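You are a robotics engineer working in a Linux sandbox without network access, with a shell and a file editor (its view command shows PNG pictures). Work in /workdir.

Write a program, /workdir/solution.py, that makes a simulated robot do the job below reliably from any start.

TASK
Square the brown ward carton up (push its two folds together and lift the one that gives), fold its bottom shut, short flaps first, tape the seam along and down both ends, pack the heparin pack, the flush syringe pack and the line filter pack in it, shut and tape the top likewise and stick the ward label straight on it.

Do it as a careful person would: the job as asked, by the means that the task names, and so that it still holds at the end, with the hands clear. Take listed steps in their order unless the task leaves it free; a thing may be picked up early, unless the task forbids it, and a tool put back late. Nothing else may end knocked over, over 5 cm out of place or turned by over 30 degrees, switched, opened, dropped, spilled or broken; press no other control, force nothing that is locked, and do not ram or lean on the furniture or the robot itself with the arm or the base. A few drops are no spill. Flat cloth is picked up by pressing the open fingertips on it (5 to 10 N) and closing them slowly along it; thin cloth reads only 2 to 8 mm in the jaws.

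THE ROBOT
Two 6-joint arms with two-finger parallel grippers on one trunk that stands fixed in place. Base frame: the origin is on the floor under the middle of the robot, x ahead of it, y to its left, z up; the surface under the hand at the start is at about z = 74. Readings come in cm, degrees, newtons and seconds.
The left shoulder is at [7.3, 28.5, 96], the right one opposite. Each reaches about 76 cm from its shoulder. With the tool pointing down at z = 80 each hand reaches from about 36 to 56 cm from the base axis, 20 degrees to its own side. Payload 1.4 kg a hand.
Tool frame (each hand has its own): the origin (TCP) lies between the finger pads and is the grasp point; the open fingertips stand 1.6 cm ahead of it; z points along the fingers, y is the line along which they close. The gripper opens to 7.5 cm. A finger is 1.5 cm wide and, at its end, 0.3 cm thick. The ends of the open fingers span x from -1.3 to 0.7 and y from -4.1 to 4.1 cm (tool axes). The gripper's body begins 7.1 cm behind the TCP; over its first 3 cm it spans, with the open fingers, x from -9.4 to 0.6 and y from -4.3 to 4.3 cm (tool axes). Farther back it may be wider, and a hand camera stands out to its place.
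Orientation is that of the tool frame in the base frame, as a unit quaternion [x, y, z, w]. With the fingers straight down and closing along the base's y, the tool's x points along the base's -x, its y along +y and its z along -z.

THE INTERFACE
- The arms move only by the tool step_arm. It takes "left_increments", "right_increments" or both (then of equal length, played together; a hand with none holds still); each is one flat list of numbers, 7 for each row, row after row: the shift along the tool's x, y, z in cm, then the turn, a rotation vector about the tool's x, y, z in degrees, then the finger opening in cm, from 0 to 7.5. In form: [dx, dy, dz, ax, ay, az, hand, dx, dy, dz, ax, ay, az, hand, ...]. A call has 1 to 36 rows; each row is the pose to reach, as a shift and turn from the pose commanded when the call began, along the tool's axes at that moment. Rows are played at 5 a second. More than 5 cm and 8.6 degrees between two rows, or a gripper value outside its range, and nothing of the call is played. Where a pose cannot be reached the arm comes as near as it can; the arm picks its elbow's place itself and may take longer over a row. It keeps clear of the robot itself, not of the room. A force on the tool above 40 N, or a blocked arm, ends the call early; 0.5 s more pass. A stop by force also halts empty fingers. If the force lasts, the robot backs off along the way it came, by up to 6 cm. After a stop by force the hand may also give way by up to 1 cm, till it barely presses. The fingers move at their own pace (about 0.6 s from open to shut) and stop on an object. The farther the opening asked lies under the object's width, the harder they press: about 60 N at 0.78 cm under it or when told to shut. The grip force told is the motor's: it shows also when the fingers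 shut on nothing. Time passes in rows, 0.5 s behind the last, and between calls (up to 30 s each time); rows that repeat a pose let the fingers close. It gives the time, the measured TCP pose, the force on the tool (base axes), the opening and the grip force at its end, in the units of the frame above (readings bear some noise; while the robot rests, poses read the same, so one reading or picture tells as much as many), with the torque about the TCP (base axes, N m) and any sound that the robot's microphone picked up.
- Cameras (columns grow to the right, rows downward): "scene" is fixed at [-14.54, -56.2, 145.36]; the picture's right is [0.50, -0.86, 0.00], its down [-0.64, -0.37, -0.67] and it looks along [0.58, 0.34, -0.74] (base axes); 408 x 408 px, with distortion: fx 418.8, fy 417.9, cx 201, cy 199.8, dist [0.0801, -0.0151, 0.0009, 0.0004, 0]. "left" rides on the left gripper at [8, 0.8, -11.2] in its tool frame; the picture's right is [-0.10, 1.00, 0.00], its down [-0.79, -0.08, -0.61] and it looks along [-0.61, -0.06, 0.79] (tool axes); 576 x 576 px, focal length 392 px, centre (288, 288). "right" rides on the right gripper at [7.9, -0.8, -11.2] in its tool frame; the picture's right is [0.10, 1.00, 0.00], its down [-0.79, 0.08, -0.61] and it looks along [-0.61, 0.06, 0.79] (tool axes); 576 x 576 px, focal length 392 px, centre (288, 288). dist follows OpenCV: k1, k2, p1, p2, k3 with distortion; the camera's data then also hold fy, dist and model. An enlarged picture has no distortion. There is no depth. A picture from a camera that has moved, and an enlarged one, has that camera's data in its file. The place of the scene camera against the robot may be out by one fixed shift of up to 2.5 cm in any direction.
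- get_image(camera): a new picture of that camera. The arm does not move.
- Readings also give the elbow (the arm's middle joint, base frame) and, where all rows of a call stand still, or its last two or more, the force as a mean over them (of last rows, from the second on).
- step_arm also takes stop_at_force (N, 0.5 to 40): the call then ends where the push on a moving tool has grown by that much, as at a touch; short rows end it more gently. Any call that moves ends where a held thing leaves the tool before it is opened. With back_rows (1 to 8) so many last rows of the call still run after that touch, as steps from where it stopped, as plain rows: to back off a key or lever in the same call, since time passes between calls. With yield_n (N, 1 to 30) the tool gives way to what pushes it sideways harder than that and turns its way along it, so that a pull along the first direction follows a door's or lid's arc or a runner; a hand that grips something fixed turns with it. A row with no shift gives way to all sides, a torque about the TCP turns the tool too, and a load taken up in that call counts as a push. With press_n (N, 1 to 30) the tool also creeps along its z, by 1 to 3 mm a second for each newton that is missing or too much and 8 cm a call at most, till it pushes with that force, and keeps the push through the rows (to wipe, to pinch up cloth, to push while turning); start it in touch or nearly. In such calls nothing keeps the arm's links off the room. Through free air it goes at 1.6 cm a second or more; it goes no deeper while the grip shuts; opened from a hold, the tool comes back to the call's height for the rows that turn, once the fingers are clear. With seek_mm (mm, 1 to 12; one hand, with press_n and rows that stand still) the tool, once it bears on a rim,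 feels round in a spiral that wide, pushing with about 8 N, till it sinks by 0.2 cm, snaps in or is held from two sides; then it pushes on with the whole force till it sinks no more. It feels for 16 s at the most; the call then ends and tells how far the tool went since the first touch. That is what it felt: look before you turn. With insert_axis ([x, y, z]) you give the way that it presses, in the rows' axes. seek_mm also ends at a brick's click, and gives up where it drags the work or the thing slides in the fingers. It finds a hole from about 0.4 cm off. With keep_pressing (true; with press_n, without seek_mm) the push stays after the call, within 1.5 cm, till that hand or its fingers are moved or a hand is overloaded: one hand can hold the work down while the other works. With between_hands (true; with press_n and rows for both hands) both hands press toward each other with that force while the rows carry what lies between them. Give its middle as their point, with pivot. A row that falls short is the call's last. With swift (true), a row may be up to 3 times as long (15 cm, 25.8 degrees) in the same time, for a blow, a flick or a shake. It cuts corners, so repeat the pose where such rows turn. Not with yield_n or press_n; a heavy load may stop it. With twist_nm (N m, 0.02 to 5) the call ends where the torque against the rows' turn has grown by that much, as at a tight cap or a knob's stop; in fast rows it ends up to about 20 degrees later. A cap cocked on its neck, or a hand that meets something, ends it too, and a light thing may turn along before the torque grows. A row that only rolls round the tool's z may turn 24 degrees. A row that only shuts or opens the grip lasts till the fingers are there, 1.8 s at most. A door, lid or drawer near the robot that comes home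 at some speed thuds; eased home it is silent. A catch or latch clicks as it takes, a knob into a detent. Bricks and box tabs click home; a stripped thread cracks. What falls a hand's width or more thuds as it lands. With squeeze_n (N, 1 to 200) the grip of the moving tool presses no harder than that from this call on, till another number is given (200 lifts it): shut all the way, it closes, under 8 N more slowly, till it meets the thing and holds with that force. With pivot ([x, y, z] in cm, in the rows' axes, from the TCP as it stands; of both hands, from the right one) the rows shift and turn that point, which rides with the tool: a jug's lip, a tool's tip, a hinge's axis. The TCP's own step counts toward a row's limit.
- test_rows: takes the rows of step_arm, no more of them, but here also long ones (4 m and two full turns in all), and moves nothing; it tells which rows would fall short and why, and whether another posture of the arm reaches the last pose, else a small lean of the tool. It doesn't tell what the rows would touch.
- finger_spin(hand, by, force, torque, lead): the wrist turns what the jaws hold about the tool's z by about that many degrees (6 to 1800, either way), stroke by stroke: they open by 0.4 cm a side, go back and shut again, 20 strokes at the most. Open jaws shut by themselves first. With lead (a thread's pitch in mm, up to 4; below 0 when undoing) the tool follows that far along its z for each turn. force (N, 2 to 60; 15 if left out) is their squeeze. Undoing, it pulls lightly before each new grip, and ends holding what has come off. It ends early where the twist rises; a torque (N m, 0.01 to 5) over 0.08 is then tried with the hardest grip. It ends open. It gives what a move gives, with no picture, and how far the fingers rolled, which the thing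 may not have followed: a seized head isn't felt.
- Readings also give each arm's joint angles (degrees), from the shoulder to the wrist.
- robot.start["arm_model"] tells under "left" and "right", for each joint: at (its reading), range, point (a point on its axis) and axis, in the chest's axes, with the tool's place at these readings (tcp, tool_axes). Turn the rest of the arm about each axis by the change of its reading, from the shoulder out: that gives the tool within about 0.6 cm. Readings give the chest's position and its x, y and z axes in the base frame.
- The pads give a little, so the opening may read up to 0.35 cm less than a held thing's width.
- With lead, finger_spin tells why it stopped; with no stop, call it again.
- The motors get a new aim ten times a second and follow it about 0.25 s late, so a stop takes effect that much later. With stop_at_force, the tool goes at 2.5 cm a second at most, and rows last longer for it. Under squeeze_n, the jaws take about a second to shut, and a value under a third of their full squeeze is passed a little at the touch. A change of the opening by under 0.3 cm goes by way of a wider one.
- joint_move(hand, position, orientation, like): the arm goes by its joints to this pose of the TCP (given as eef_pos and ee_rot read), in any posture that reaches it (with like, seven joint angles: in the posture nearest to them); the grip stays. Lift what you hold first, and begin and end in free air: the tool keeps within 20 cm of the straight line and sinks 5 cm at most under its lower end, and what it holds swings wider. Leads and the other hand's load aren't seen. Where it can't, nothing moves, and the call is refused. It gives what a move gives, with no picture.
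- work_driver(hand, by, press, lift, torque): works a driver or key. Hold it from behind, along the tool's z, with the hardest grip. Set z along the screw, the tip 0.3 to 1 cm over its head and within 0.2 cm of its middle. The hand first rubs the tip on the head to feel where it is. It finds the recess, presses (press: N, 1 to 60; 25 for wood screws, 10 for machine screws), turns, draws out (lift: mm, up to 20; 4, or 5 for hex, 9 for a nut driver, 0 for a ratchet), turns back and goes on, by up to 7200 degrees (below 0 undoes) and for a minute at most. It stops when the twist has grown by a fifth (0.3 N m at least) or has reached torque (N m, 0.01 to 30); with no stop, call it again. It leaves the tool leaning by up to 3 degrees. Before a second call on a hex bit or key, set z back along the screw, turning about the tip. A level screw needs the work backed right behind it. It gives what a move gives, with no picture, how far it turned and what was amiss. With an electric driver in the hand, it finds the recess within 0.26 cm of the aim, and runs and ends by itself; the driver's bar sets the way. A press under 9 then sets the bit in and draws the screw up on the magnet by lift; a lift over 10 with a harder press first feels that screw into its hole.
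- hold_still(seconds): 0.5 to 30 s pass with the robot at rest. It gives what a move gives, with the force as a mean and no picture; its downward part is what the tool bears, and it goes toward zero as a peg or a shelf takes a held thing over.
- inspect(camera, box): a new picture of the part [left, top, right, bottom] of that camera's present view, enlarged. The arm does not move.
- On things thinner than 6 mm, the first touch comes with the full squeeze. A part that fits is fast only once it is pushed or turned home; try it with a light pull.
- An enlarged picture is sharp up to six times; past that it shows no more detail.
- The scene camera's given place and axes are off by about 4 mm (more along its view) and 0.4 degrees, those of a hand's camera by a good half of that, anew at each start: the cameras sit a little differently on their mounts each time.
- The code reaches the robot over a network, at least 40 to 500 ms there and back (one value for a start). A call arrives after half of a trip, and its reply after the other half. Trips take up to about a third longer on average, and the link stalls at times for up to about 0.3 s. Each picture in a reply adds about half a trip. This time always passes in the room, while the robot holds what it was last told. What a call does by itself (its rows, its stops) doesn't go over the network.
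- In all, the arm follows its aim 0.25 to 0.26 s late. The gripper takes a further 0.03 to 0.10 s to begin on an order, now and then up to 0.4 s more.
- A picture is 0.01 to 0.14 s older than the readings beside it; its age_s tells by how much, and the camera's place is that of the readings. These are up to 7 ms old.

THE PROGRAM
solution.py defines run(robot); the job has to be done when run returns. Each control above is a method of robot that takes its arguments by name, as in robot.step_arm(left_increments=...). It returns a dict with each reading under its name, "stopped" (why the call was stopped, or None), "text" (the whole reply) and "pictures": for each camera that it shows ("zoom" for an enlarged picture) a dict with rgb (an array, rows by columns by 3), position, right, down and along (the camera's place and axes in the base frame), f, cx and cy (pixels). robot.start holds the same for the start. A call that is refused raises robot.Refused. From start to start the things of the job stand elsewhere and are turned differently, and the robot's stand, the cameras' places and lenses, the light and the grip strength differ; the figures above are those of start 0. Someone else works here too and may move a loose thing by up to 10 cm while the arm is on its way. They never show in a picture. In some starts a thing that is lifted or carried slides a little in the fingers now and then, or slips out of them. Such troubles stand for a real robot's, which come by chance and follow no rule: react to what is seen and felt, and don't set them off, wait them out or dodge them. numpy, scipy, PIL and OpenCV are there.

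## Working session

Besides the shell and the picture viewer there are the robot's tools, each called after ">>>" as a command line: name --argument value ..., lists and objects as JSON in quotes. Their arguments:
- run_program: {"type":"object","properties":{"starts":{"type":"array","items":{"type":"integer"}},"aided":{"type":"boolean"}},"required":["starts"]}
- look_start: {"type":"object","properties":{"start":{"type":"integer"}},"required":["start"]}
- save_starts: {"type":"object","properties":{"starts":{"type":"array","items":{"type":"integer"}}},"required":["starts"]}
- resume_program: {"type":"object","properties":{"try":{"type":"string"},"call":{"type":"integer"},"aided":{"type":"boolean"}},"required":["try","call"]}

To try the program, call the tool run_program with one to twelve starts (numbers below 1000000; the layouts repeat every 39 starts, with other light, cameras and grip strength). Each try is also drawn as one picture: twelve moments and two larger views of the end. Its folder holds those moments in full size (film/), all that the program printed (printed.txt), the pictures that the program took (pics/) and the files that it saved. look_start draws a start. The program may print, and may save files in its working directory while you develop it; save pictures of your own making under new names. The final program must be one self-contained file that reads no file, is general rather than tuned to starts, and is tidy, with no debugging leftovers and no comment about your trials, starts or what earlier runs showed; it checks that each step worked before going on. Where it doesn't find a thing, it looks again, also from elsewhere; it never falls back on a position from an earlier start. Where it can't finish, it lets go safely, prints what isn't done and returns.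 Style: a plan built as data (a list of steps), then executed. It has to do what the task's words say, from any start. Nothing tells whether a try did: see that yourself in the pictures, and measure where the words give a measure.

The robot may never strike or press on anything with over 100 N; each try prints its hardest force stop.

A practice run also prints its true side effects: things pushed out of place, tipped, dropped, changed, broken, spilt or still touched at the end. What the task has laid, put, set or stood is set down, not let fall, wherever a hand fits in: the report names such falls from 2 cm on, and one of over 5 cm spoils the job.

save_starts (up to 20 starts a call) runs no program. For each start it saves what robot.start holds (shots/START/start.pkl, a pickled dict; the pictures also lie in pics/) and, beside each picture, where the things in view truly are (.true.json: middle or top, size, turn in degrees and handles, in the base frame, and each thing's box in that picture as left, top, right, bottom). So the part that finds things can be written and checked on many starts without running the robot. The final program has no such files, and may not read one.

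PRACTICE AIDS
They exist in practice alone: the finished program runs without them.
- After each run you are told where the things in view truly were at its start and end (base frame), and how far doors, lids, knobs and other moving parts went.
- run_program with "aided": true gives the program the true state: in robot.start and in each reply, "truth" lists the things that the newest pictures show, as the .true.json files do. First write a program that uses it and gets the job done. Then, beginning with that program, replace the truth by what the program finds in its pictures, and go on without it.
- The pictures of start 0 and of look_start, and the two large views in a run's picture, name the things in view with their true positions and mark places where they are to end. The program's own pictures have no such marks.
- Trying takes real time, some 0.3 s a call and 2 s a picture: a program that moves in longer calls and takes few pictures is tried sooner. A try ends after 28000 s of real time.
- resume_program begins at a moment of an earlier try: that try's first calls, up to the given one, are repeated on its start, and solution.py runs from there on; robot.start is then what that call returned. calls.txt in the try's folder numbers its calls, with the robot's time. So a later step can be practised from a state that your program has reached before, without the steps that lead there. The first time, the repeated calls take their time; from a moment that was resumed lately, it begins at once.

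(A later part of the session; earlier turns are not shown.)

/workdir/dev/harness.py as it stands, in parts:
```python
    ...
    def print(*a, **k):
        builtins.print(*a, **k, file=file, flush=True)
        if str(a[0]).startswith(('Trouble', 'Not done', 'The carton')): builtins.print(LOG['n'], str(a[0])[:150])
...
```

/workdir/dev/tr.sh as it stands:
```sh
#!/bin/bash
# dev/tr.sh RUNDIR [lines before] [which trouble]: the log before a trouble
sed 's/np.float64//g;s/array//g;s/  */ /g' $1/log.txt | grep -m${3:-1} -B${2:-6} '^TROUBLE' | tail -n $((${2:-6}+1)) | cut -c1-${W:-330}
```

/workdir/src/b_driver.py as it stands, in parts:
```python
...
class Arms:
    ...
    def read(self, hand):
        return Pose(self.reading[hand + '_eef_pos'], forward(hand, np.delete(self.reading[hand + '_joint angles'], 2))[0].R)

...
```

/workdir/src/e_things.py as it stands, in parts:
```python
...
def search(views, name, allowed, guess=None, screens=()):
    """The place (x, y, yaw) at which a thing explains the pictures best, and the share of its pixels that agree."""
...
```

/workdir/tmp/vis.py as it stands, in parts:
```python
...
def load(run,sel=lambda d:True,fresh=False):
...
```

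```bash
cd /workdir; cat tmp/crop.py | head -20; ls runs/092_start5/film; python3 - <<'E'
import pickle
D=pickle.load(open('/workdir/runs/092_start5/views.pkl','rb'))
for d in D[-10:]: print(d['n'],d['hand'],d['job'][0].get('tape gun'), d['T'].get('red tape gun') if 'red tape gun' in d['fresh'] else None)
E
python3 tmp/crop.py 3 450 $(ls runs/092_start5/film/*.png | tail -3)
```

```text
import sys
from PIL import Image, ImageDraw
# crop.py cols size file:x0,y0,x1,y1 ...
cols,size=int(sys.argv[1]),int(sys.argv[2]); ims=[]
for a in sys.argv[3:]:
    f,_,b=a.partition(':'); im=Image.open(f).convert('RGB')
    if b: im=im.crop(tuple(map(int,b.split(','))))
    s=size/max(im.size); im=im.resize((int(im.width*s),int(im.height*s)),Image.LANCZOS); ImageDraw.Draw(im).text((3,3),f.split('/')[-1],fill=(255,255,0)); ims.append(im)
M=Image.new('RGB',(size*cols,size*((len(ims)+cols-1)//cols)))
for k,i in enumerate(ims): M.paste(i,((k%cols)*size,(k//cols)*size))
M.save('/workdir/tmp/m.png')
00_0s.png
01_46s.png
02_86s.png
03_106s.png
04_162s.png
05_206s.png
06_283s.png
07_345s.png
08_404s.png
09_461s.png
10_515s.png
11_592s.png
268 left [ 24.90818273 -56.72207106 -25.70362348] None
270 right [ 24.90818273 -56.72207106 -25.70362348] None
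273 right [ 24.90818273 -56.72207106 -25.70362348] {'name': 'red tape gun', 'centre': [40.8, -69.2, 76.7], 'size': [30.7, 12.5, 5.8], 'yaw': 57.0, 'tilt': 176, 'foot_top_z': [72.7, 80.8], 'handles': [[34.2, -76.1, 76.1]]}
275 right [ 24.90818273 -56.72207106 -25.70362348] None
278 left [ 24.90818273 -56.72207106 -25.70362348] None
282 left [ 24.90818273 -56.72207106 -25.70362348] None
284 right [ 24.90818273 -56.72207106 -25.70362348] None
287 right [ 24.90818273 -56.72207106 -25.70362348] {'name': 'red tape gun', 'centre': [40.8, -69.2, 76.7], 'size': [30.7, 12.5, 5.8], 'yaw': 57.0, 'tilt': 176, 'foot_top_z': [72.7, 80.8], 'handles': [[34.2, -76.1, 76.1]]}
289 right [ 24.90818273 -56.72207106 -25.70362348] None
292 left [ 24.90818273 -56.72207106 -25.70362348] None
```

View /workdir/tmp/m.png

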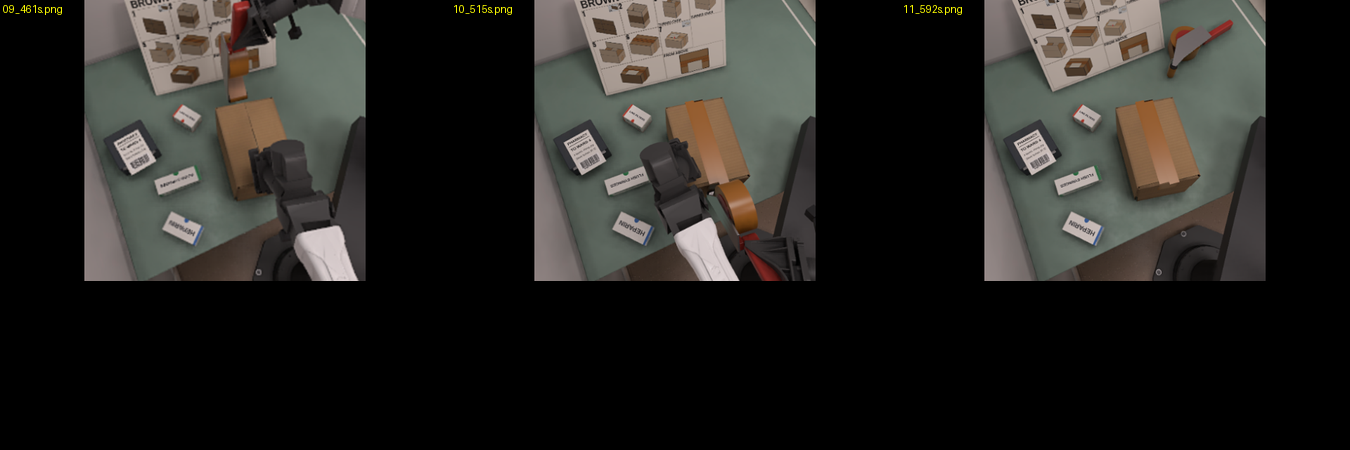

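```bash
cd /workdir; ls runs/092_start5 | tr '\n' ' '; echo; echo -- 8; dev/tr.sh runs/092_start8 4; echo -- 4;  dev/tr.sh runs/092_start4 3; dev/tr.sh runs/092_start4 4 3;  echo -- 7; dev/tr.sh runs/092_start7 9; echo -- labels; for s in 9 1 2 10 22; do echo " - $s"; sed 's/np.float64//g;s/array//g;s/  */ /g' runs/092_start$s/log.txt | sed -n '/== 14/,/== 15\|TROUBLE/p' | grep -v '^ carton\|==' | sed 's/ l\[.*//' | cut -c1-200; done
```

```text
calls.txt film film.png log.txt pics printed.txt solution.py state_016_1.pkl state_069_2.pkl state_082_3.pkl state_163_4.pkl state_196_5.pkl views.pkl 
-- 8
 slide flat carton right [ 27.97 -26.66] [ 29.97 -26.66] 0 room 5.3
 touch 0.2 0.19 touch 0.6 0.59 touch 1.0 0.99 touch 1.4 1.11 touch 1.8 1.19 bench [ 29.33 -26.38] 23 False
 pin [ 7. -5. 0.9]
 touch 0.2 -0.29Trouble while trying to square the carton up: stopped in row 1 (left hand): the force on the tool passed its limit at 46 N (the readings are from after the stop); the commanded pose is now the measured one
TROUBLE 64 Trouble ['square_up:1553', 'take_flap:1500', 'touch:431', 'move:411', 'play:376']
-- 4
 touch 0.2 0.21 touch 0.6 0.64 touch 1.0 0.99 touch 1.4 1.12 touch 1.8 1.2 bench [ 37.4 -22.17] 48 False
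 pin [ 7. -5. 0.9]
 touch 0.2 -0.13Trouble while trying to square the carton up: stopped in row 1 (left hand): the force on the tool passed its limit at 42 N (the readings are from after the stop); the commanded pose is now the measured one
TROUBLE 42 Trouble ['square_up:1553', 'take_flap:1500', 'touch:431', 'move:411', 'play:376']
 carton [ 40.2 -18.8 125.4 -1.1 90. 89.9 90. 90. ] 118 0.92 ('miss', ([0.7, 0.4, 1.7]), 'bbf=90 fbf=90 lbf=92 lw=89 rbf=94 rw=89')
 tape ##################### ##########.........
== 5 tape #369 499s cpu 41 
Trouble while trying to turn the carton over: stopped in row 18 (right hand): the force on the tool passed its limit at 42 N (the readings are from after the stop); the commanded pose is now the measured one
TROUBLE 371 Trouble ['turn_over:2048', 'straighten:2040', 'carry:2025', 'travel:589', 'play:376']
-- 7
 3.5,1.6: 0.3 0.3 -0.0 rip; ! 640 ['heard: rip, rip']
 7,1.6: -0.0 0.2 0.0 rip rip; ! 641 ['heard: rip, rip']
 10.5,1.6: 0.2 -0.4 0.3 rip rip; 13.4,1: -0.5 0.1 0.8; ! 643 ['heard: rip']
 13,-1: 0.0 0.3 -0.2 rip; 12.3,-1.3: -0.3 0.6 -0.6; 12.3,-3: 0.9 0.3 -1.9; 12.3,-4.6: 2.7 -0.3 -3.0; 12.3,-4.7: 4.2 -0.9 -2.6;#648 down l[36.1, -19.4, 79.5] r[51.0, -36.1, 79.5] b[37.9, -32.9, 79.5] [49.3, -22.6, 79.5] -48.0 90 btf=90 ftf=90 ltf=90 lw=89 rtf=90 rw=89
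 13.2,-4.8: 4.0 1.5 -1.9; 13.5,-4.8: 3.7 3.7 -2.6; ! 651 ['heard: snap']
 15.3,-4.8: 1.4 -2.4 3.8 snap; carton [ 44.5 -26.9 132.9 0.3 90. 90. 90. 90. ] 262 0.97 ('miss', ([0.9, 0.9, 1.3]), 'btf=90 ftf=90 ltf=90 lw=89 rtf=90 rw=89')
 carton [ 44.2 -27.1 132.3 0.2 90. 90. 90. 90. ] 130 1.0 ('miss', ([0.6, 0.7, 0.8]), 'btf=90 ftf=90 ltf=90 lw=89 rtf=90 rw=89')
 tape ##################### ###.....####.......
Trouble while trying to tape the top: no room for the right hand (leaflet)
TROUBLE 666 Trouble ['tape:1970', 'straighten:2040', 'carry:2021', 'clamps:2015', 'choose:536']
-- labels
 - 9
 label way right ((10, 15, -90), 15) [ 0. -2.8 0.6] 90.0 0.7
 label at [ 76.32 -18.11 -118.07] war[-1.1 -2.2 -2.1]
#654 label pinched 0.04 (([-2.6, -1. , 5.9]), -116.0, 2)
#658 label peeled 0.04 (([-2. , 1.2, 6. ]), -114.0, 32)
 ? refused 663 ['see_label', 'watch', 'choose']
 label seen [ 0.32 -3.65 93.86 41.29 -23.49 124.68] [0.26 0.19 2.95] 28 0.93 ('true', ([ 0.1, -3.7, 1.3]), 91, 11, [85.0, 87.1], True)
 label seen [ 0.1 -2.71 88.85 41.3 -23.6 124.35] [0.31 0.16 2.26] 25 1.0 ('true', ([-0.3, -2.7, 1.2]), 87, 10, [85.0, 87.0], True)
 hold [ 1.54 -5.54 0.6 ] [-0.58 0.5 -0.64] ((0.41970738780131145), 'arm')
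#678 label held ('true', ([-0.3, -2.7, 1.2]), 87, 3, [85.0, 87.1], True)
#682 label left ('true', ([ 3.6, -2.1, 1.1]), 80, 9, [85.0, 86.9], True)
 label seen [ 0.1 -2.71 88.85 42.05 -20.16 127.94] [ 2. 2. 10.] 0 0.0 ('true', ([-0.2, -8.7, 11.2]), 41, 90, [89.6, 102.5], True)
Trouble while trying to stick the label on: the label does not lie straight on the carton
TROUBLE 694 Trouble ['stick_label:2313']
 - 1
 label way right ((30, 15, -90), 15) [ 0. -2.8 0.6] 90.0 0.7
 label at [ 74.1 -21.55 208.2 ] war[-0.8 -2.6 -1.8]
#656 label pinched 0.01 (([-2.2, -1.1, 5.2]), -150.0, 0)
#660 label peeled 0.01 (([-1.6, 1.8, 5.2]), -146.0, 34)
 label seen [ -0.04 -3.55 93.97 40.61 -23.63 123.33] [0.16 0.1 1.45] 42 0.84 ('true', ([ 0. , -3.6, 1.2]), 92, 9, [85.0, 87.0], True)
 label seen [ -0.08 -2.67 90.58 40.63 -23.59 123.31] [0.19 0.11 1.55] 40 0.82 ('true', ([-0.1, -2.9, 1.2]), 88, 9, [85.0, 87.1], True)
 hold [-1.06 -4.18 0.6 ] [-0.66 0.39 -0.64] ((1.1544045988745486), 'carton outer flap')
#678 label held ('true', ([ 0.1, -3.1, 1.2]), 92, 20, [85.0, 87.1], True)
#682 label left ('true', ([ 0.1, -2.9, 0.2]), 91, 0, [85.0, 85.1], True)
 label seen [ 0.11 -2.77 91.06 39.65 -24.23 118.7 ] [0.08 0.07 0.8 ] 76 1.0 ('true', ([ 0.1, -2.8, 0.2]), 91, 0, [85.0, 85.1], True)
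 - 2
 label way right ((20, 15, -90), 15) [0. 2.8 0.6] 90.0 0.7
 label at [ 69.28 -11.63 225.89] war[-0.8 -0.9 0.9]
#649 label pinched 0.03 (([-0.9, -1.1, 6.1]), -135.0, 1)
#653 label peeled 0.03 (([-0.7, 1.2, 6.2]), -133.0, 30)
 label seen [ -0.25 2.55 95.4 40.72 -23.28 122.11] [0.32 0.14 2.21] 33 0.82 ('true', ([0.1, 2.3, 1.3]), 92, 11, [84.9, 87.2], True)
 label seen [ -0.05 2.89 90.09 40.79 -23.27 121.67] [0.32 0.13 2.13] 28 0.72 ('true', ([0.3, 2.6, 1.3]), 86, 11, [84.9, 87.2], True)
 hold [-0.05 0.39 0.6 ] [-0.59 0.49 -0.64] ((1.0268998849769004), 'arm')
#668 label held ('true', ([0.4, 2.7, 1.1]), 86, 6, [84.9, 86.8], True) r[47.9, -33.2, 79.5] b[35.4, -27.9, 79.5] [48.4, -19.6, 79.5] -58.0 90 btf=90 ftf=90 rtf=90 rw=90
#672 label left ('true', ([0.4, 2.8, 0.2]), 86, 0, [85.0, 85.0], True)
 label seen [ 0.5 2.95 85.38 41.09 -24.01 121.32] [0.08 0.06 0.78] 73 1.0 ('true', ([0.4, 2.8, 0.2]), 86, 0, [85.0, 85.0], True)
 - 10
 label way right ((50, 15, -90), 24) [ 0. -2.8 0.6] 90.0 1.0
 label at [ 74.23 -4.72 211.92] war[-1.3 0.7 -0.1]
#730 label pinched 0.02 (([ 2.2, -1.4, 6.8]), -148.0, 0)
#734 label peeled 0.02 (([2.5, 1.4, 7. ]), -144.0, 33)
 label seen [ 0.05 -3.5 88.51 39.81 -23.5 127.21] [0.23 0.1 1.5 ] 39 0.76 ('true', ([-0. , -3. , 1.3]), 91, 5, [85.0, 87.2], True)
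 hold [-0.99 -4.97 0.6 ] [-0.71 0.28 -0.64] ((1.1516979266052894), 'carton outer flap')
#745 label held ('true', ([ 0.1, -3. , 1.3]), 92, 10, [85.0, 87.2], True)
#749 label left ('true', ([ 0.2, -2.9, 0.2]), 93, 0, [85.0, 85.1], True)
 label seen [ 0.18 -2.68 91.94 46.64 -18.86 129.28] [0.1 0.09 1.29] 55 1.0 ('true', ([ 0.1, -2.8, 0.2]), 92, 0, [85.0, 85.0], True)
 - 22
 label way right ((30, 15, -90), 15) [ 0. -2.8 0.6] 90.0 0.7
 label at [ 78.86 -14.76 -128.12] war[-0.3 -1. -0.1]
#644 label pinched 0.04 (([-0.6, -0.9, 6. ]), -128.0, 1)
#648 label peeled 0.04 (([-0.3, 1.4, 6.1]), -126.0, 31)
 label seen [ -0.79 -3.21 91.83 42.66 -24.78 123.76] [0.19 0.08 1.43] 39 0.78 ('true', ([ 0. , -3.3, 1.2]), 92, 10, [85.0, 87.1], True)
 label seen [ 0.83 -2.65 90.89 42.68 -24.74 123.68] [0.21 0.09 1.45] 40 0.82 ('true', ([ 0.8, -2.8, 1.2]), 90, 10, [85.0, 87.1], True)
 hold [ 0.87 -5.15 0.6 ] [-0.66 0.39 -0.64] ((1.155298218763565), 'carton outer flap')
#664 label held ('true', ([ 0.8, -2.8, 1.2]), 90, 9, [85.0, 87.0], True)
#668 label left ('true', ([ 0.9, -2.7, 0.3]), 90, 0, [85.0, 85.2], True)
 label seen [ 0.85 -2.62 89.8 42.4 -24.13 118.74] [0.09 0.07 0.88] 71 1.0 ('true', ([ 0.9, -2.6, 0.2]), 90, 0, [85.0, 85.1], True)
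```

```bash
cd /workdir; sed 's/np.float64//g;s/array//g;s/  */ /g' runs/092_start7/log.txt | sed -n '/== 13/,/#648/p' | grep 'gun in\|hold\|take' | cut -c1-230;  grep -h 'gun in hand' runs/092_start*/log.txt | sed 's/array//g;s/  */ /g' | cut -d']' -f2,4,5- | cut -c1-170; ls runs/092_start7/pics | grep png | tail -14 | tr '\n' ' '; echo; sed 's/np.float64//g;s/array//g;s/  */ /g' runs/092_start4/log.txt | sed -n '/TROUBLE 371/,/== 8/p' | cut -c1-200 | head -20
```

```text
 take tape gun 0.01
 gun in hand [ 0.6 -0.1 -0.75 0.38 0. 0. ] [ 0.26 -0.07 -0.07 -0.09 4.58 -0.23] [0.38 0.37 0.39 1.4 1.55 1.41] 41 0.93 [-0.01 -0.05 -0.06] ('miss', ([-0.3, -0.1, 0.5]), 86)
 hold [ 3. -5.7 0.6] [-0.72 0.27 -0.64] ((1.8468899210950669), 'carton outer wall')
 [ 0.43 -0.09 0.08 0.04 1.67 -0.23] 35 0.78 [-0.03 -0.06 0.31] ('miss', ([-0.3, -0.2, 0. ]), 90)
 [ 0.54 -0.08 0.13 -0.34 1.76 -0.22] 35 0.76 [ 0.16 0.32 -1.36] ('miss', ([ 1.8, -0.4, 0.3]), 87)
 [-0.32 0.01 0. -0.31 2.55 0.07] 33 0.72 [ 0.12 -0.14 0.26] ('miss', ([-0.6, -0.2, -0. ]), 90)
 [-0.19 -0.01 -0.21 0.08 0.43 -0.02] 39 0.81 [ 0.06 -0.11 -0.12] ('miss', ([-0.3, -0.1, 0.4]), 89)
 [-0.26 0.01 0.27 -0.03 0.95 0.09] 33 0.73 [-0. -0.06 0.33] ('miss', ([-0.7, 0. , -0.1]), 91)
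 [ 0.06 0. 0.32 -0.03 0.41 0.02] 37 0.86 [ 0.06 -0.03 -0.2 ] ('miss', ([-0.8, -0.2, 0.4]), 90)
 [-0.15 -0.05 -0.43 0.09 1.95 -0.07] 38 0.88 [ 0.02 -0.06 0.52] ('miss', ([-0.9, 0. , 0. ]), 89)
 [ 0.6 -0.06 -0.36 -0.04 4.32 -0.2 ] 43 0.91 [ 0.05 -0.05 0.22] ('miss', ([-0.7, -0.2, 0.3]), 87)
 [-0.54 0.02 0.18 -0.08 1.11 0.06] 39 0.83 [ 0.12 -0.06 -0.07] ('miss', ([-0.4, -0.1, -0.1]), 90)
 [ 0.01 -0.03 0.43 -0.04 -0.39 -0.11] 41 0.84 [ 0.05 -0.01 -0.08] ('miss', ([-0.5, -0.1, 0.4]), 90)
 [-0.21 0. -0.31 -0.38 2.16 0.04] 31 0.74 [ 0.04 -0.05 0.07] ('miss', ([-0.8, 0. , -0. ]), 90)
 [-0.08 -0.01 0.06 -0.12 1.85 0.01] 37 0.8 [-0.01 -0.13 0.15] ('miss', ([-0.8, -0. , 0. ]), 89)
 [ 0.13 -0.02 0.27 -0.09 1. -0.07] 41 0.8 [-0.03 0.11 0.27] ('miss', ([-0.9, -0. , 0.1]), 87)
 [-0.29 0.03 -0.5 -0.38 1.32 0.12] 32 0.74 [ 0.09 -0.01 0.32] ('miss', ([-0.7, -0.1, -0.1]), 90)
 [-0.27 -0.01 -0.83 -0.02 5.34 -0.02] 37 0.86 [ 0.16 -0.01 0.44] ('miss', ([-0.8, -0.2, 0.1]), 87)
 [ 0.06 -0.01 -0.8 -0.14 5.46 -0.07] 40 0.77 [-0.01 0.15 0.06] ('miss', ([-0.6, -0.2, 0.1]), 83)
 [-0.12 -0.02 -0.16 -0.03 2.63 -0.06] 39 0.89 [ 0.07 -0.09 0.12] ('miss', ([-0.6, -0. , 0.1]), 88)
 [ 0.26 -0.07 -0.07 -0.09 4.58 -0.23] 41 0.93 [-0.01 -0.05 -0.06] ('miss', ([-0.3, -0.1, 0.5]), 86)
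 [-0. -0.01 -0.46 -0.2 1.71 -0.01] 34 0.77 [ 0.07 -0.03 -0.13] 
 [ 0.19 -0.08 -0.22 -0.07 3.58 -0.24] 43 0.98 [-0. -0.06 -0.32] ('miss', ([-0.5, -0. , 0.3]), 87)
637_left.png 639_right.png 642_right.png 653_left.png 658_scene.png 670_scene.png 686_scene.png 700_left.png 702_right.png 704_left.png 708_left.png 710_right.png 715_left.png 717_right.png 
TROUBLE 371 Trouble ['turn_over:2048', 'straighten:2040', 'carry:2025', 'travel:589', 'play:376']
 carton [ 40.8 -16.7 125.4 -1.3 86.3 77.3 86.3 87. ] 258 0.97 ('miss', ([0.7, 0.4, 1.2]), 'bbf=90 btf=4 fbf=90 lbf=92 lw=89 rbf=93 rw=89')
#382 carried l[39.0, -9.5, 86.9] r[41.2, -31.8, 86.9] b[47.7, -20.0, 86.9] [32.4, -21.3, 86.9] -84.0 90 bbf=90 fbf=90 lbf=91 lw=89 rbf=92 rw=89
 carton [ 40.9 -20.4 96.5 -0.8 85.5 76.3 85.9 86.5] 274 0.96 ('miss', ([0.8, 0.3, 0.9]), 'bbf=90 fbf=90 lbf=91 lw=89 rbf=92 rw=89')
#392 carried l[39.3, -9.5, 81.8] r[41.2, -31.7, 81.9] b[40.3, -20.7, 74.2] [40.2, -20.5, 89.5] -85.0 180 bbf=90 btf=5 fbf=90 ftf=-4 lbf=90 lw=89 rbf=90 rtf=-1 rw=89
#398 carried l[38.2, -10.0, 79.5] r[40.7, -32.2, 79.5] b[31.9, -22.1, 79.5] [47.1, -20.2, 79.5] -84.0 90 bbf=90 btf=5 fbf=90 lbf=90 ltf=1 lw=89 rbf=90 rtf=1 rw=89
 carton [ 40.4 -20.8 97.2 -0.2 1.4 1.2 3.4 -1.2] 233 0.97 ('miss', ([1. , 0.3, 0.8]), 'bbf=90 btf=5 fbf=90 ftf=-4 lbf=90 lw=89 rbf=90 rw=89')
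== 6 turn_over #402 151s cpu 47 
 pack site [ 34. -18. 102.] 0.1
== 7 choose_pack_site #402 0s cpu 47 
#407 carried l[31.4, -6.3, 79.5] r[35.5, -28.3, 79.5] b[26.0, -18.8, 79.5] [41.0, -15.8, 79.5] -80.0 90 bbf=90 btf=5 fbf=90 lbf=90 ltf=1 lw=89 rbf=90 rtf=1 rw=89
 carton [ 34.2 -17. 101.7 -0.4 1.8 2.4 3.5 -1.8] 208 0.97 ('miss', ([0.8, 0.3, 1.1]), 'bbf=90 btf=5 fbf=90 ftf=-4 lbf=90 lw=89 rbf=90 rw=89')
 grip heparin pack [ 41.98 6.7 125.14] -1 12 0 1.4
 take heparin pack -0.08
 carton [ 34.4 -16.9 101.2 -0.8 1.1 4.2 3.4 -0.9] 145 0.74 ('miss', ([0.9, 0.4, 0.6]), 'bbf=90 btf=5 fbf=90 ftf=-4 lbf=90 lw=89 rw=89')
 [0.02 0.03 0.2 ] [-0.11 -0.01 -0.04] [-0.24 0.08 0.03] packed 42 {'heparin pack': (([ 5.1, -4.2, -8. ]), -3, 0)}
== 8 pack #450 124s cpu 50 
```

```bash
cd /workdir; P=runs/092_start7/pics; python3 tmp/crop.py 4 360 $P/670_scene.png:60,20,400,360 $P/686_scene.png:60,20,400,360 $P/704_left.png runs/092_start4/film/$(ls runs/092_start4/film | sed -n 8p); sed 's/np.float64//g;s/array//g;s/  */ /g' runs/092_start4/log.txt | sed -n '/== 8/,/TROUBLE 617/p' | grep -v '^ grip\|take\|touch\|backs\|crease (' | sed 's/l\[.*r\[.*\] //' | cut -c1-125 | tail -22
```

```text
== 10 pack #538 67s cpu 56 
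#549 carried -85.0 90 bbf=90 btf=3 fbf=90 lbf=90 ltf=1 lw=89 rbf=90 rw=89
 carton [ 41.9 -20.3 95.5 0.4 -0.1 -1.3 2.2 -3.3] 256 0.97 ('miss', ([0.9, 0.5, 0.9]), 'bbf=90 btf=3 fbf=90 ftf=-5 lbf=90 lw=
== 11 straighten #553 40s cpu 58 
#559 pinched far [ 0. -2. 6.] [ 0. 0.17 -0.98] r[41.9, -31.5, 79.5] b[33.4, -21.1, 79.5] [48.7, -19.7, 79.5] -86.0 90 bbf=90 
#562 twisted 33 r[41.8, -29.4, 79.5] b[33.1, -19.1, 79.5] [48.4, -17.4, 79.5] -85.0 90 bbf=90 btf=3 fbf=90 ftf=-5 lbf=90 ltf=
 carton [ 41.3 -17.8 96.4 0.1 0. 0.3 15.5 -3.8] 230 0.84 ('miss', ([0.5, 0.5, 1. ]), 'bbf=90 btf=3 fbf=90 ftf=-5 lbf=90 lw=89
 carton [ 41.3 -17.7 96.4 0. 0.4 1.1 2. -3.7] 240 0.93 ('miss', ([0.5, 0.6, 1. ]), 'bbf=90 btf=3 fbf=90 ftf=-5 lbf=90 lw=89 r
#576 pinched far [ 0. -2. 6.] [ 0. 0.17 -0.98] r[41.8, -29.0, 79.5] b[33.2, -18.6, 79.5] [48.5, -17.1, 79.5] -85.0 90 bbf=90 
#579 twisted 35 -84.0 90 bbf=90 btf=3 fbf=90 ftf=-5 lbf=90 ltf=1 lw=89 rbf=90 rtf=3 rw=89
 carton [ 40.8 -14.9 97.2 -0.5 0.3 1.7 18.5 -2.6] 248 0.87 ('miss', ([0.4, 0.6, 0.5]), 'bbf=90 btf=3 fbf=90 ftf=-5 lbf=90 lw=
 carton [ 40.9 -14.8 97.3 -0. 0.5 1.7 2.1 -3.1] 235 0.91 ('miss', ([0.5, 0.6, 0.6]), 'bbf=90 btf=3 fbf=90 ftf=-5 lbf=90 lw=89
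#591 pinched far [ 0. -2. 6.] [ 0. 0.17 -0.98] r[41.6, -26.1, 79.5] b[32.9, -15.9, 79.5] [48.1, -14.1, 79.5] -84.0 90 bbf=90 
#594 twisted 36 -83.0 90 bbf=90 btf=3 fbf=90 ftf=-5 lbf=90 ltf=1 lw=89 rbf=90 rtf=3 rw=89
 carton [ 40.4 -11.8 98.4 1.1 0.1 2.2 20.5 -3.7] 242 0.84 ('miss', ([0.3, 0.6, 1.2]), 'bbf=90 btf=3 fbf=90 ftf=-5 lbf=90 lw=8
 carton [ 40.4 -11.8 98.4 1. 0.3 2. 3.3 -3.7] 241 0.87 ('miss', ([0.3, 0.6, 1.2]), 'bbf=90 btf=3 fbf=90 ftf=-5 lbf=90 lw=89 r
#607 pinched far [ 0. -2. 6.] [ 0. 0.34 -0.94] r[41.4, -23.0, 79.5] b[32.5, -13.0, 79.5] [47.7, -10.9, 79.5] -83.0 90 bbf=90 
#610 twisted 33 -82.0 90 bbf=90 btf=3 fbf=90 ftf=-5 lbf=90 ltf=1 lw=89 rbf=90 rtf=3 rw=89
 carton [40.3 -9. 99.4 0.6 0.1 0.3 18.3 -0.4] 235 0.88 ('miss', ([0.5, 0.7, 0.9]), 'bbf=90 btf=3 fbf=90 ftf=-5 lbf=90 lw=89 r
 carton [40.4 -9.1 99.2 0.5 0. 0.5 1.9 -1.2] 237 0.95 ('miss', ([0.5, 0.7, 0.7]), 'bbf=90 btf=3 fbf=90 ftf=-5 lbf=90 lw=89 rb
Trouble while trying to fold the top's short flaps: the far flap does not fold
TROUBLE 617 Trouble ['fold_short_flaps:1684', 'work_flap:1680']
```

View /workdir/tmp/m.png

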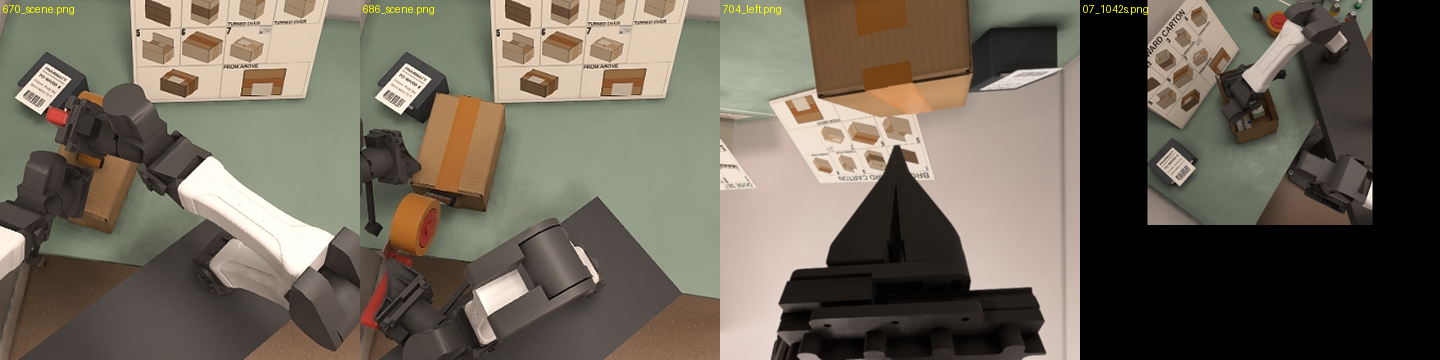

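```bash
cd /workdir; python3 - <<'E'
import re,glob
for s in (0,1,2,3,4,5,6,7,9,10,22):
    t=open(f'runs/092_start{s}/log.txt').read()
    for part in t.split('gun in hand')[1:]:
        g=lambda k:(re.search(re.escape(' '+k+':')+r' (\S+) (\S+) (-?[\d.]+)( rip)?',part))
        row=[]
        for k in ('-12.4,-4.6','-12.4,-3.6','-12.05,1.2','13,-1','12.3,-1.3','12.3,-3','12.3,-4.6','12.3,-4.7'):
            m=g(k); row.append(f'{m[1]:>4},{m[3]:>4}{"r" if m[4] else " "}' if m else '-')
        sn=re.search(r'(\S+): \S+ \S+ \S+( rip)* snap',part); tp=re.search(r'tape ([#.]+) ([#.]+)',part)
        print(s,*row,sn and sn[1],tp and (tp[1].count('.'),tp[2]))
E
grep -h 'twisted\|pinched far\|pinched near' runs/092_start{1,2,7,9,10,22}/log.txt | grep twisted | cut -d' ' -f3 | tr '\n' ' '; echo; grep -h 'pinched far' runs/092_start*/log.txt | cut -d' ' -f4-16 | sed 's/  */ /g;s/l\[.*//' | sort | uniq -c;  sed 's/np.float64//g;s/array//g;s/  */ /g' runs/092_start4/log.txt | sed -n '/== 8/,/== 10/p' | cut -c1-170
```

```text
0 -0.2,-0.2r -0.1, 0.3  -0.4, 0.0  - - - - - None None
0 -0.8, 0.4  -0.8, 0.3r -0.9, 0.1r -0.6,-1.1r  0.7,-1.5   3.1,-2.9   5.9,-3.7   4.4, 3.2  13.2,-4.8 (0, '##.................')
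1 -0.1,-0.0r -0.3, 0.1  -0.1,-0.1r  0.2, 0.4   0.2,-0.1r  0.2,-0.1   0.2, 0.0r  0.3,-0.0  23,-6.5 (0, '##########.........')
1  0.2, 0.1   0.1, 0.1r -4.8, 0.2r  0.0, 0.7  -0.1, 0.2r -0.1,-0.2r -0.1,-0.1r  0.1,-0.0  23,-6.5 (0, '###############....')
2  0.5,-0.0   0.5, 0.3r -4.1, 0.0r  0.3, 0.3   0.3,-0.1r  0.3,-0.2r  0.3,-0.1r  0.3,-0.1  23,-6.5 (0, '##########.........')
2  0.7,-0.2   0.7, 0.2r -4.2, 0.1r  0.3, 0.4   0.1, 0.0r  0.1,-0.1r  0.1,-0.1r  0.1,-0.1  23,-6.5 (0, '##############.....')
3  0.3,-0.1   0.3, 0.1r -2.8,-0.1r  0.1, 0.6   0.3,-0.0r  0.4,-0.3r  0.3,-0.1r  0.3,-0.2  23,-6.5 (0, '##########.........')
4  0.3,-0.1   0.3, 0.1r -3.4,-0.1r - - - - - None None
4  1.4, 0.3r  1.4, 0.2  -5.2,-0.2r  1.0, 0.3   1.6,-0.7   1.7,-0.4r  1.6,-0.1r  1.7,-0.1  23,-6.5 (0, '##########.........')
5  0.2, 0.0r  0.1, 0.1r -3.4,-0.1r  0.2, 0.4   0.4,-0.2r  0.5,-0.3r  0.4,-0.2r  0.5,-0.0  23,-6.5 None
6  0.5,-0.0   0.5, 0.1r -4.0,-0.1r - - - - - None None
6  0.9, 0.5r  0.8, 0.3  -5.8,-0.1r  0.9,-0.2   1.0,-0.6r  1.1,-0.1r  1.0,-0.2r  1.2,-0.1  23,-6.5 (0, '##########.........')
7  0.2,-0.1r  0.2, 0.1r -1.4,-0.2   0.1, 0.3   0.3,-0.1r  0.3,-0.2r  0.3,-0.0r  0.4,-0.0  23,-6.5 (0, '##########.........')
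7  0.4,-0.2   0.4, 0.1r -4.2, 0.1r  0.0,-0.2r -0.3,-0.6   0.9,-1.9   2.7,-3.0   4.2,-2.6  15.3,-4.8 (0, '###.....####.......')
9 -0.1, 0.0r -0.1, 0.2r -3.3,-0.1r  0.1, 0.6  -0.0, 0.2r  0.1,-0.3r  0.0,-0.0r  0.5,-0.0  23,-6.5 (0, '##########.........')
9  0.2, 0.0   0.2, 0.1r -4.0, 0.1r  0.2, 0.5   0.0, 0.1r  0.1,-0.2r  0.0,-0.0r  0.1,-0.1  23,-6.5 (0, '###############....')
10 -0.0,-0.1r -0.2, 0.2  -3.5,-0.1r  0.1, 0.5   0.4, 0.0r  0.3,-0.2r  0.3,-0.2r  0.4,-0.1  23,-6.5 (0, '##########.........')
10  0.5,-0.2   0.4, 0.1r -4.7, 0.3r  0.2, 0.3   0.1, 0.1r  0.1,-0.3r  0.1,-0.1r  0.1,-0.1  23,-6.5 (0, '##############.....')
22 -0.3,-0.1r -0.4, 0.1  -0.2, 0.3   0.3, 0.3   0.6,-0.2r  0.7,-0.3r  0.6,-0.2r  1.0,-0.1  23,-6.5 (0, '###########........')
22 -0.0,-0.2r -0.0, 0.2r -3.9,-0.0r  0.1, 0.4  -0.0, 0.1r  0.0,-0.2r  0.0,-0.1r  0.3,-0.1  23,-6.5 (0, '###############....')
54 51 78 81 59 54 83 82 54 55 84 84 57 55 89 88 55 54 82 82 58 54 85 85 55 56 82 84 55 56 85 87 56 54 79 81 56 57 83 82 54 50 84 84 55 55 87 86 
      3 [ 0. -2. 6.] [ 0. 0.17 -0.98] 
      1 [ 0. -2. 6.] [ 0. 0.17 -0.98] r[41.6,
      1 [ 0. -2. 6.] [ 0. 0.17 -0.98] r[41.8,
      1 [ 0. -2. 6.] [ 0. 0.17 -0.98] r[41.9,
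      1 [ 0. -2. 6.] [ 0. 0.17 -0.98] r[43.6,
      1 [ 0. -2. 6.] [ 0. 0.17 -0.98] r[46.8,
     11 [ 0. -2. 6.] [ 0. 0.34 -0.94] 
      1 [ 0. -2. 6.] [ 0. 0.34 -0.94] r[41.3,
      2 [ 0. -2. 6.] [ 0. 0.34 -0.94] r[41.4,
      1 [ 0. -2. 6.] [ 0. 0.34 -0.94] r[46.0,
      1 [0. 0. 6.] [ 0. 0.34 -0.94] r[41.2, -14.8, 79.5]
      1 [0. 0. 6.] [ 0. 0.64 -0.77] r[40.9, -11.5, 79.5]
== 8 pack #450 124s cpu 50 
 slide flush syringe pack left [57.95 4.4 ] [48.95 7.4 ] 0 room 3.0
 touch 0.2 0.19 touch 0.6 0.35 touch 1.0 0.43 grip flush syringe pack [49.12 7.15 31.03] -1 20 0 1.4
 take flush syringe pack -0.07
 carton [ 36.4 -20.2 100.3 -1.2 1.1 6.8 3.4 -1.9] 96 0.62 ('miss', ([ 1.7, -3.2, 0.5]), 'bbf=90 btf=5 fbf=90 ftf=-4 lw=89 rbf=90 rw=89')
 carton [ 35.3 -16.5 101.1 -0.4 1.2 2.7 3.5 -1.9] 205 0.89 ('miss', ([0.6, 0.5, 1.3]), 'bbf=90 btf=5 fbf=90 ftf=-4 lbf=90 lw=89 rbf=90 rw=89')
 [-0.16 0.09 0.06] [ 0.03 -0.22 0.06] [ 0.06 -0.04 0.02] packed 52 {'flush syringe pack': (([-3.3, 3.8, -8.3]), 1, 0)}
== 9 pack #506 134s cpu 55 
 grip line filter pack [ 61.54 -12.1 132.34] 1 20 -10 2.3
 take line filter pack 0.25
 carton [ 34.8 -17.2 100.1 1.7 -0.4 2.2 3.3 -1.8] 161 0.69 ('miss', ([1.1, 0.2, 1.6]), 'bbf=90 fbf=90 ftf=-4 lw=89 rbf=90 rw=89')
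 [-0.05 0.01 0.01] [0.05 0.08 0.05] [-0.07 0.39 -0.02] packed 29 {'line filter pack': (([-5.5, -3.7, -8.1]), 0, 0)}
== 10 pack #538 67s cpu 56 
```

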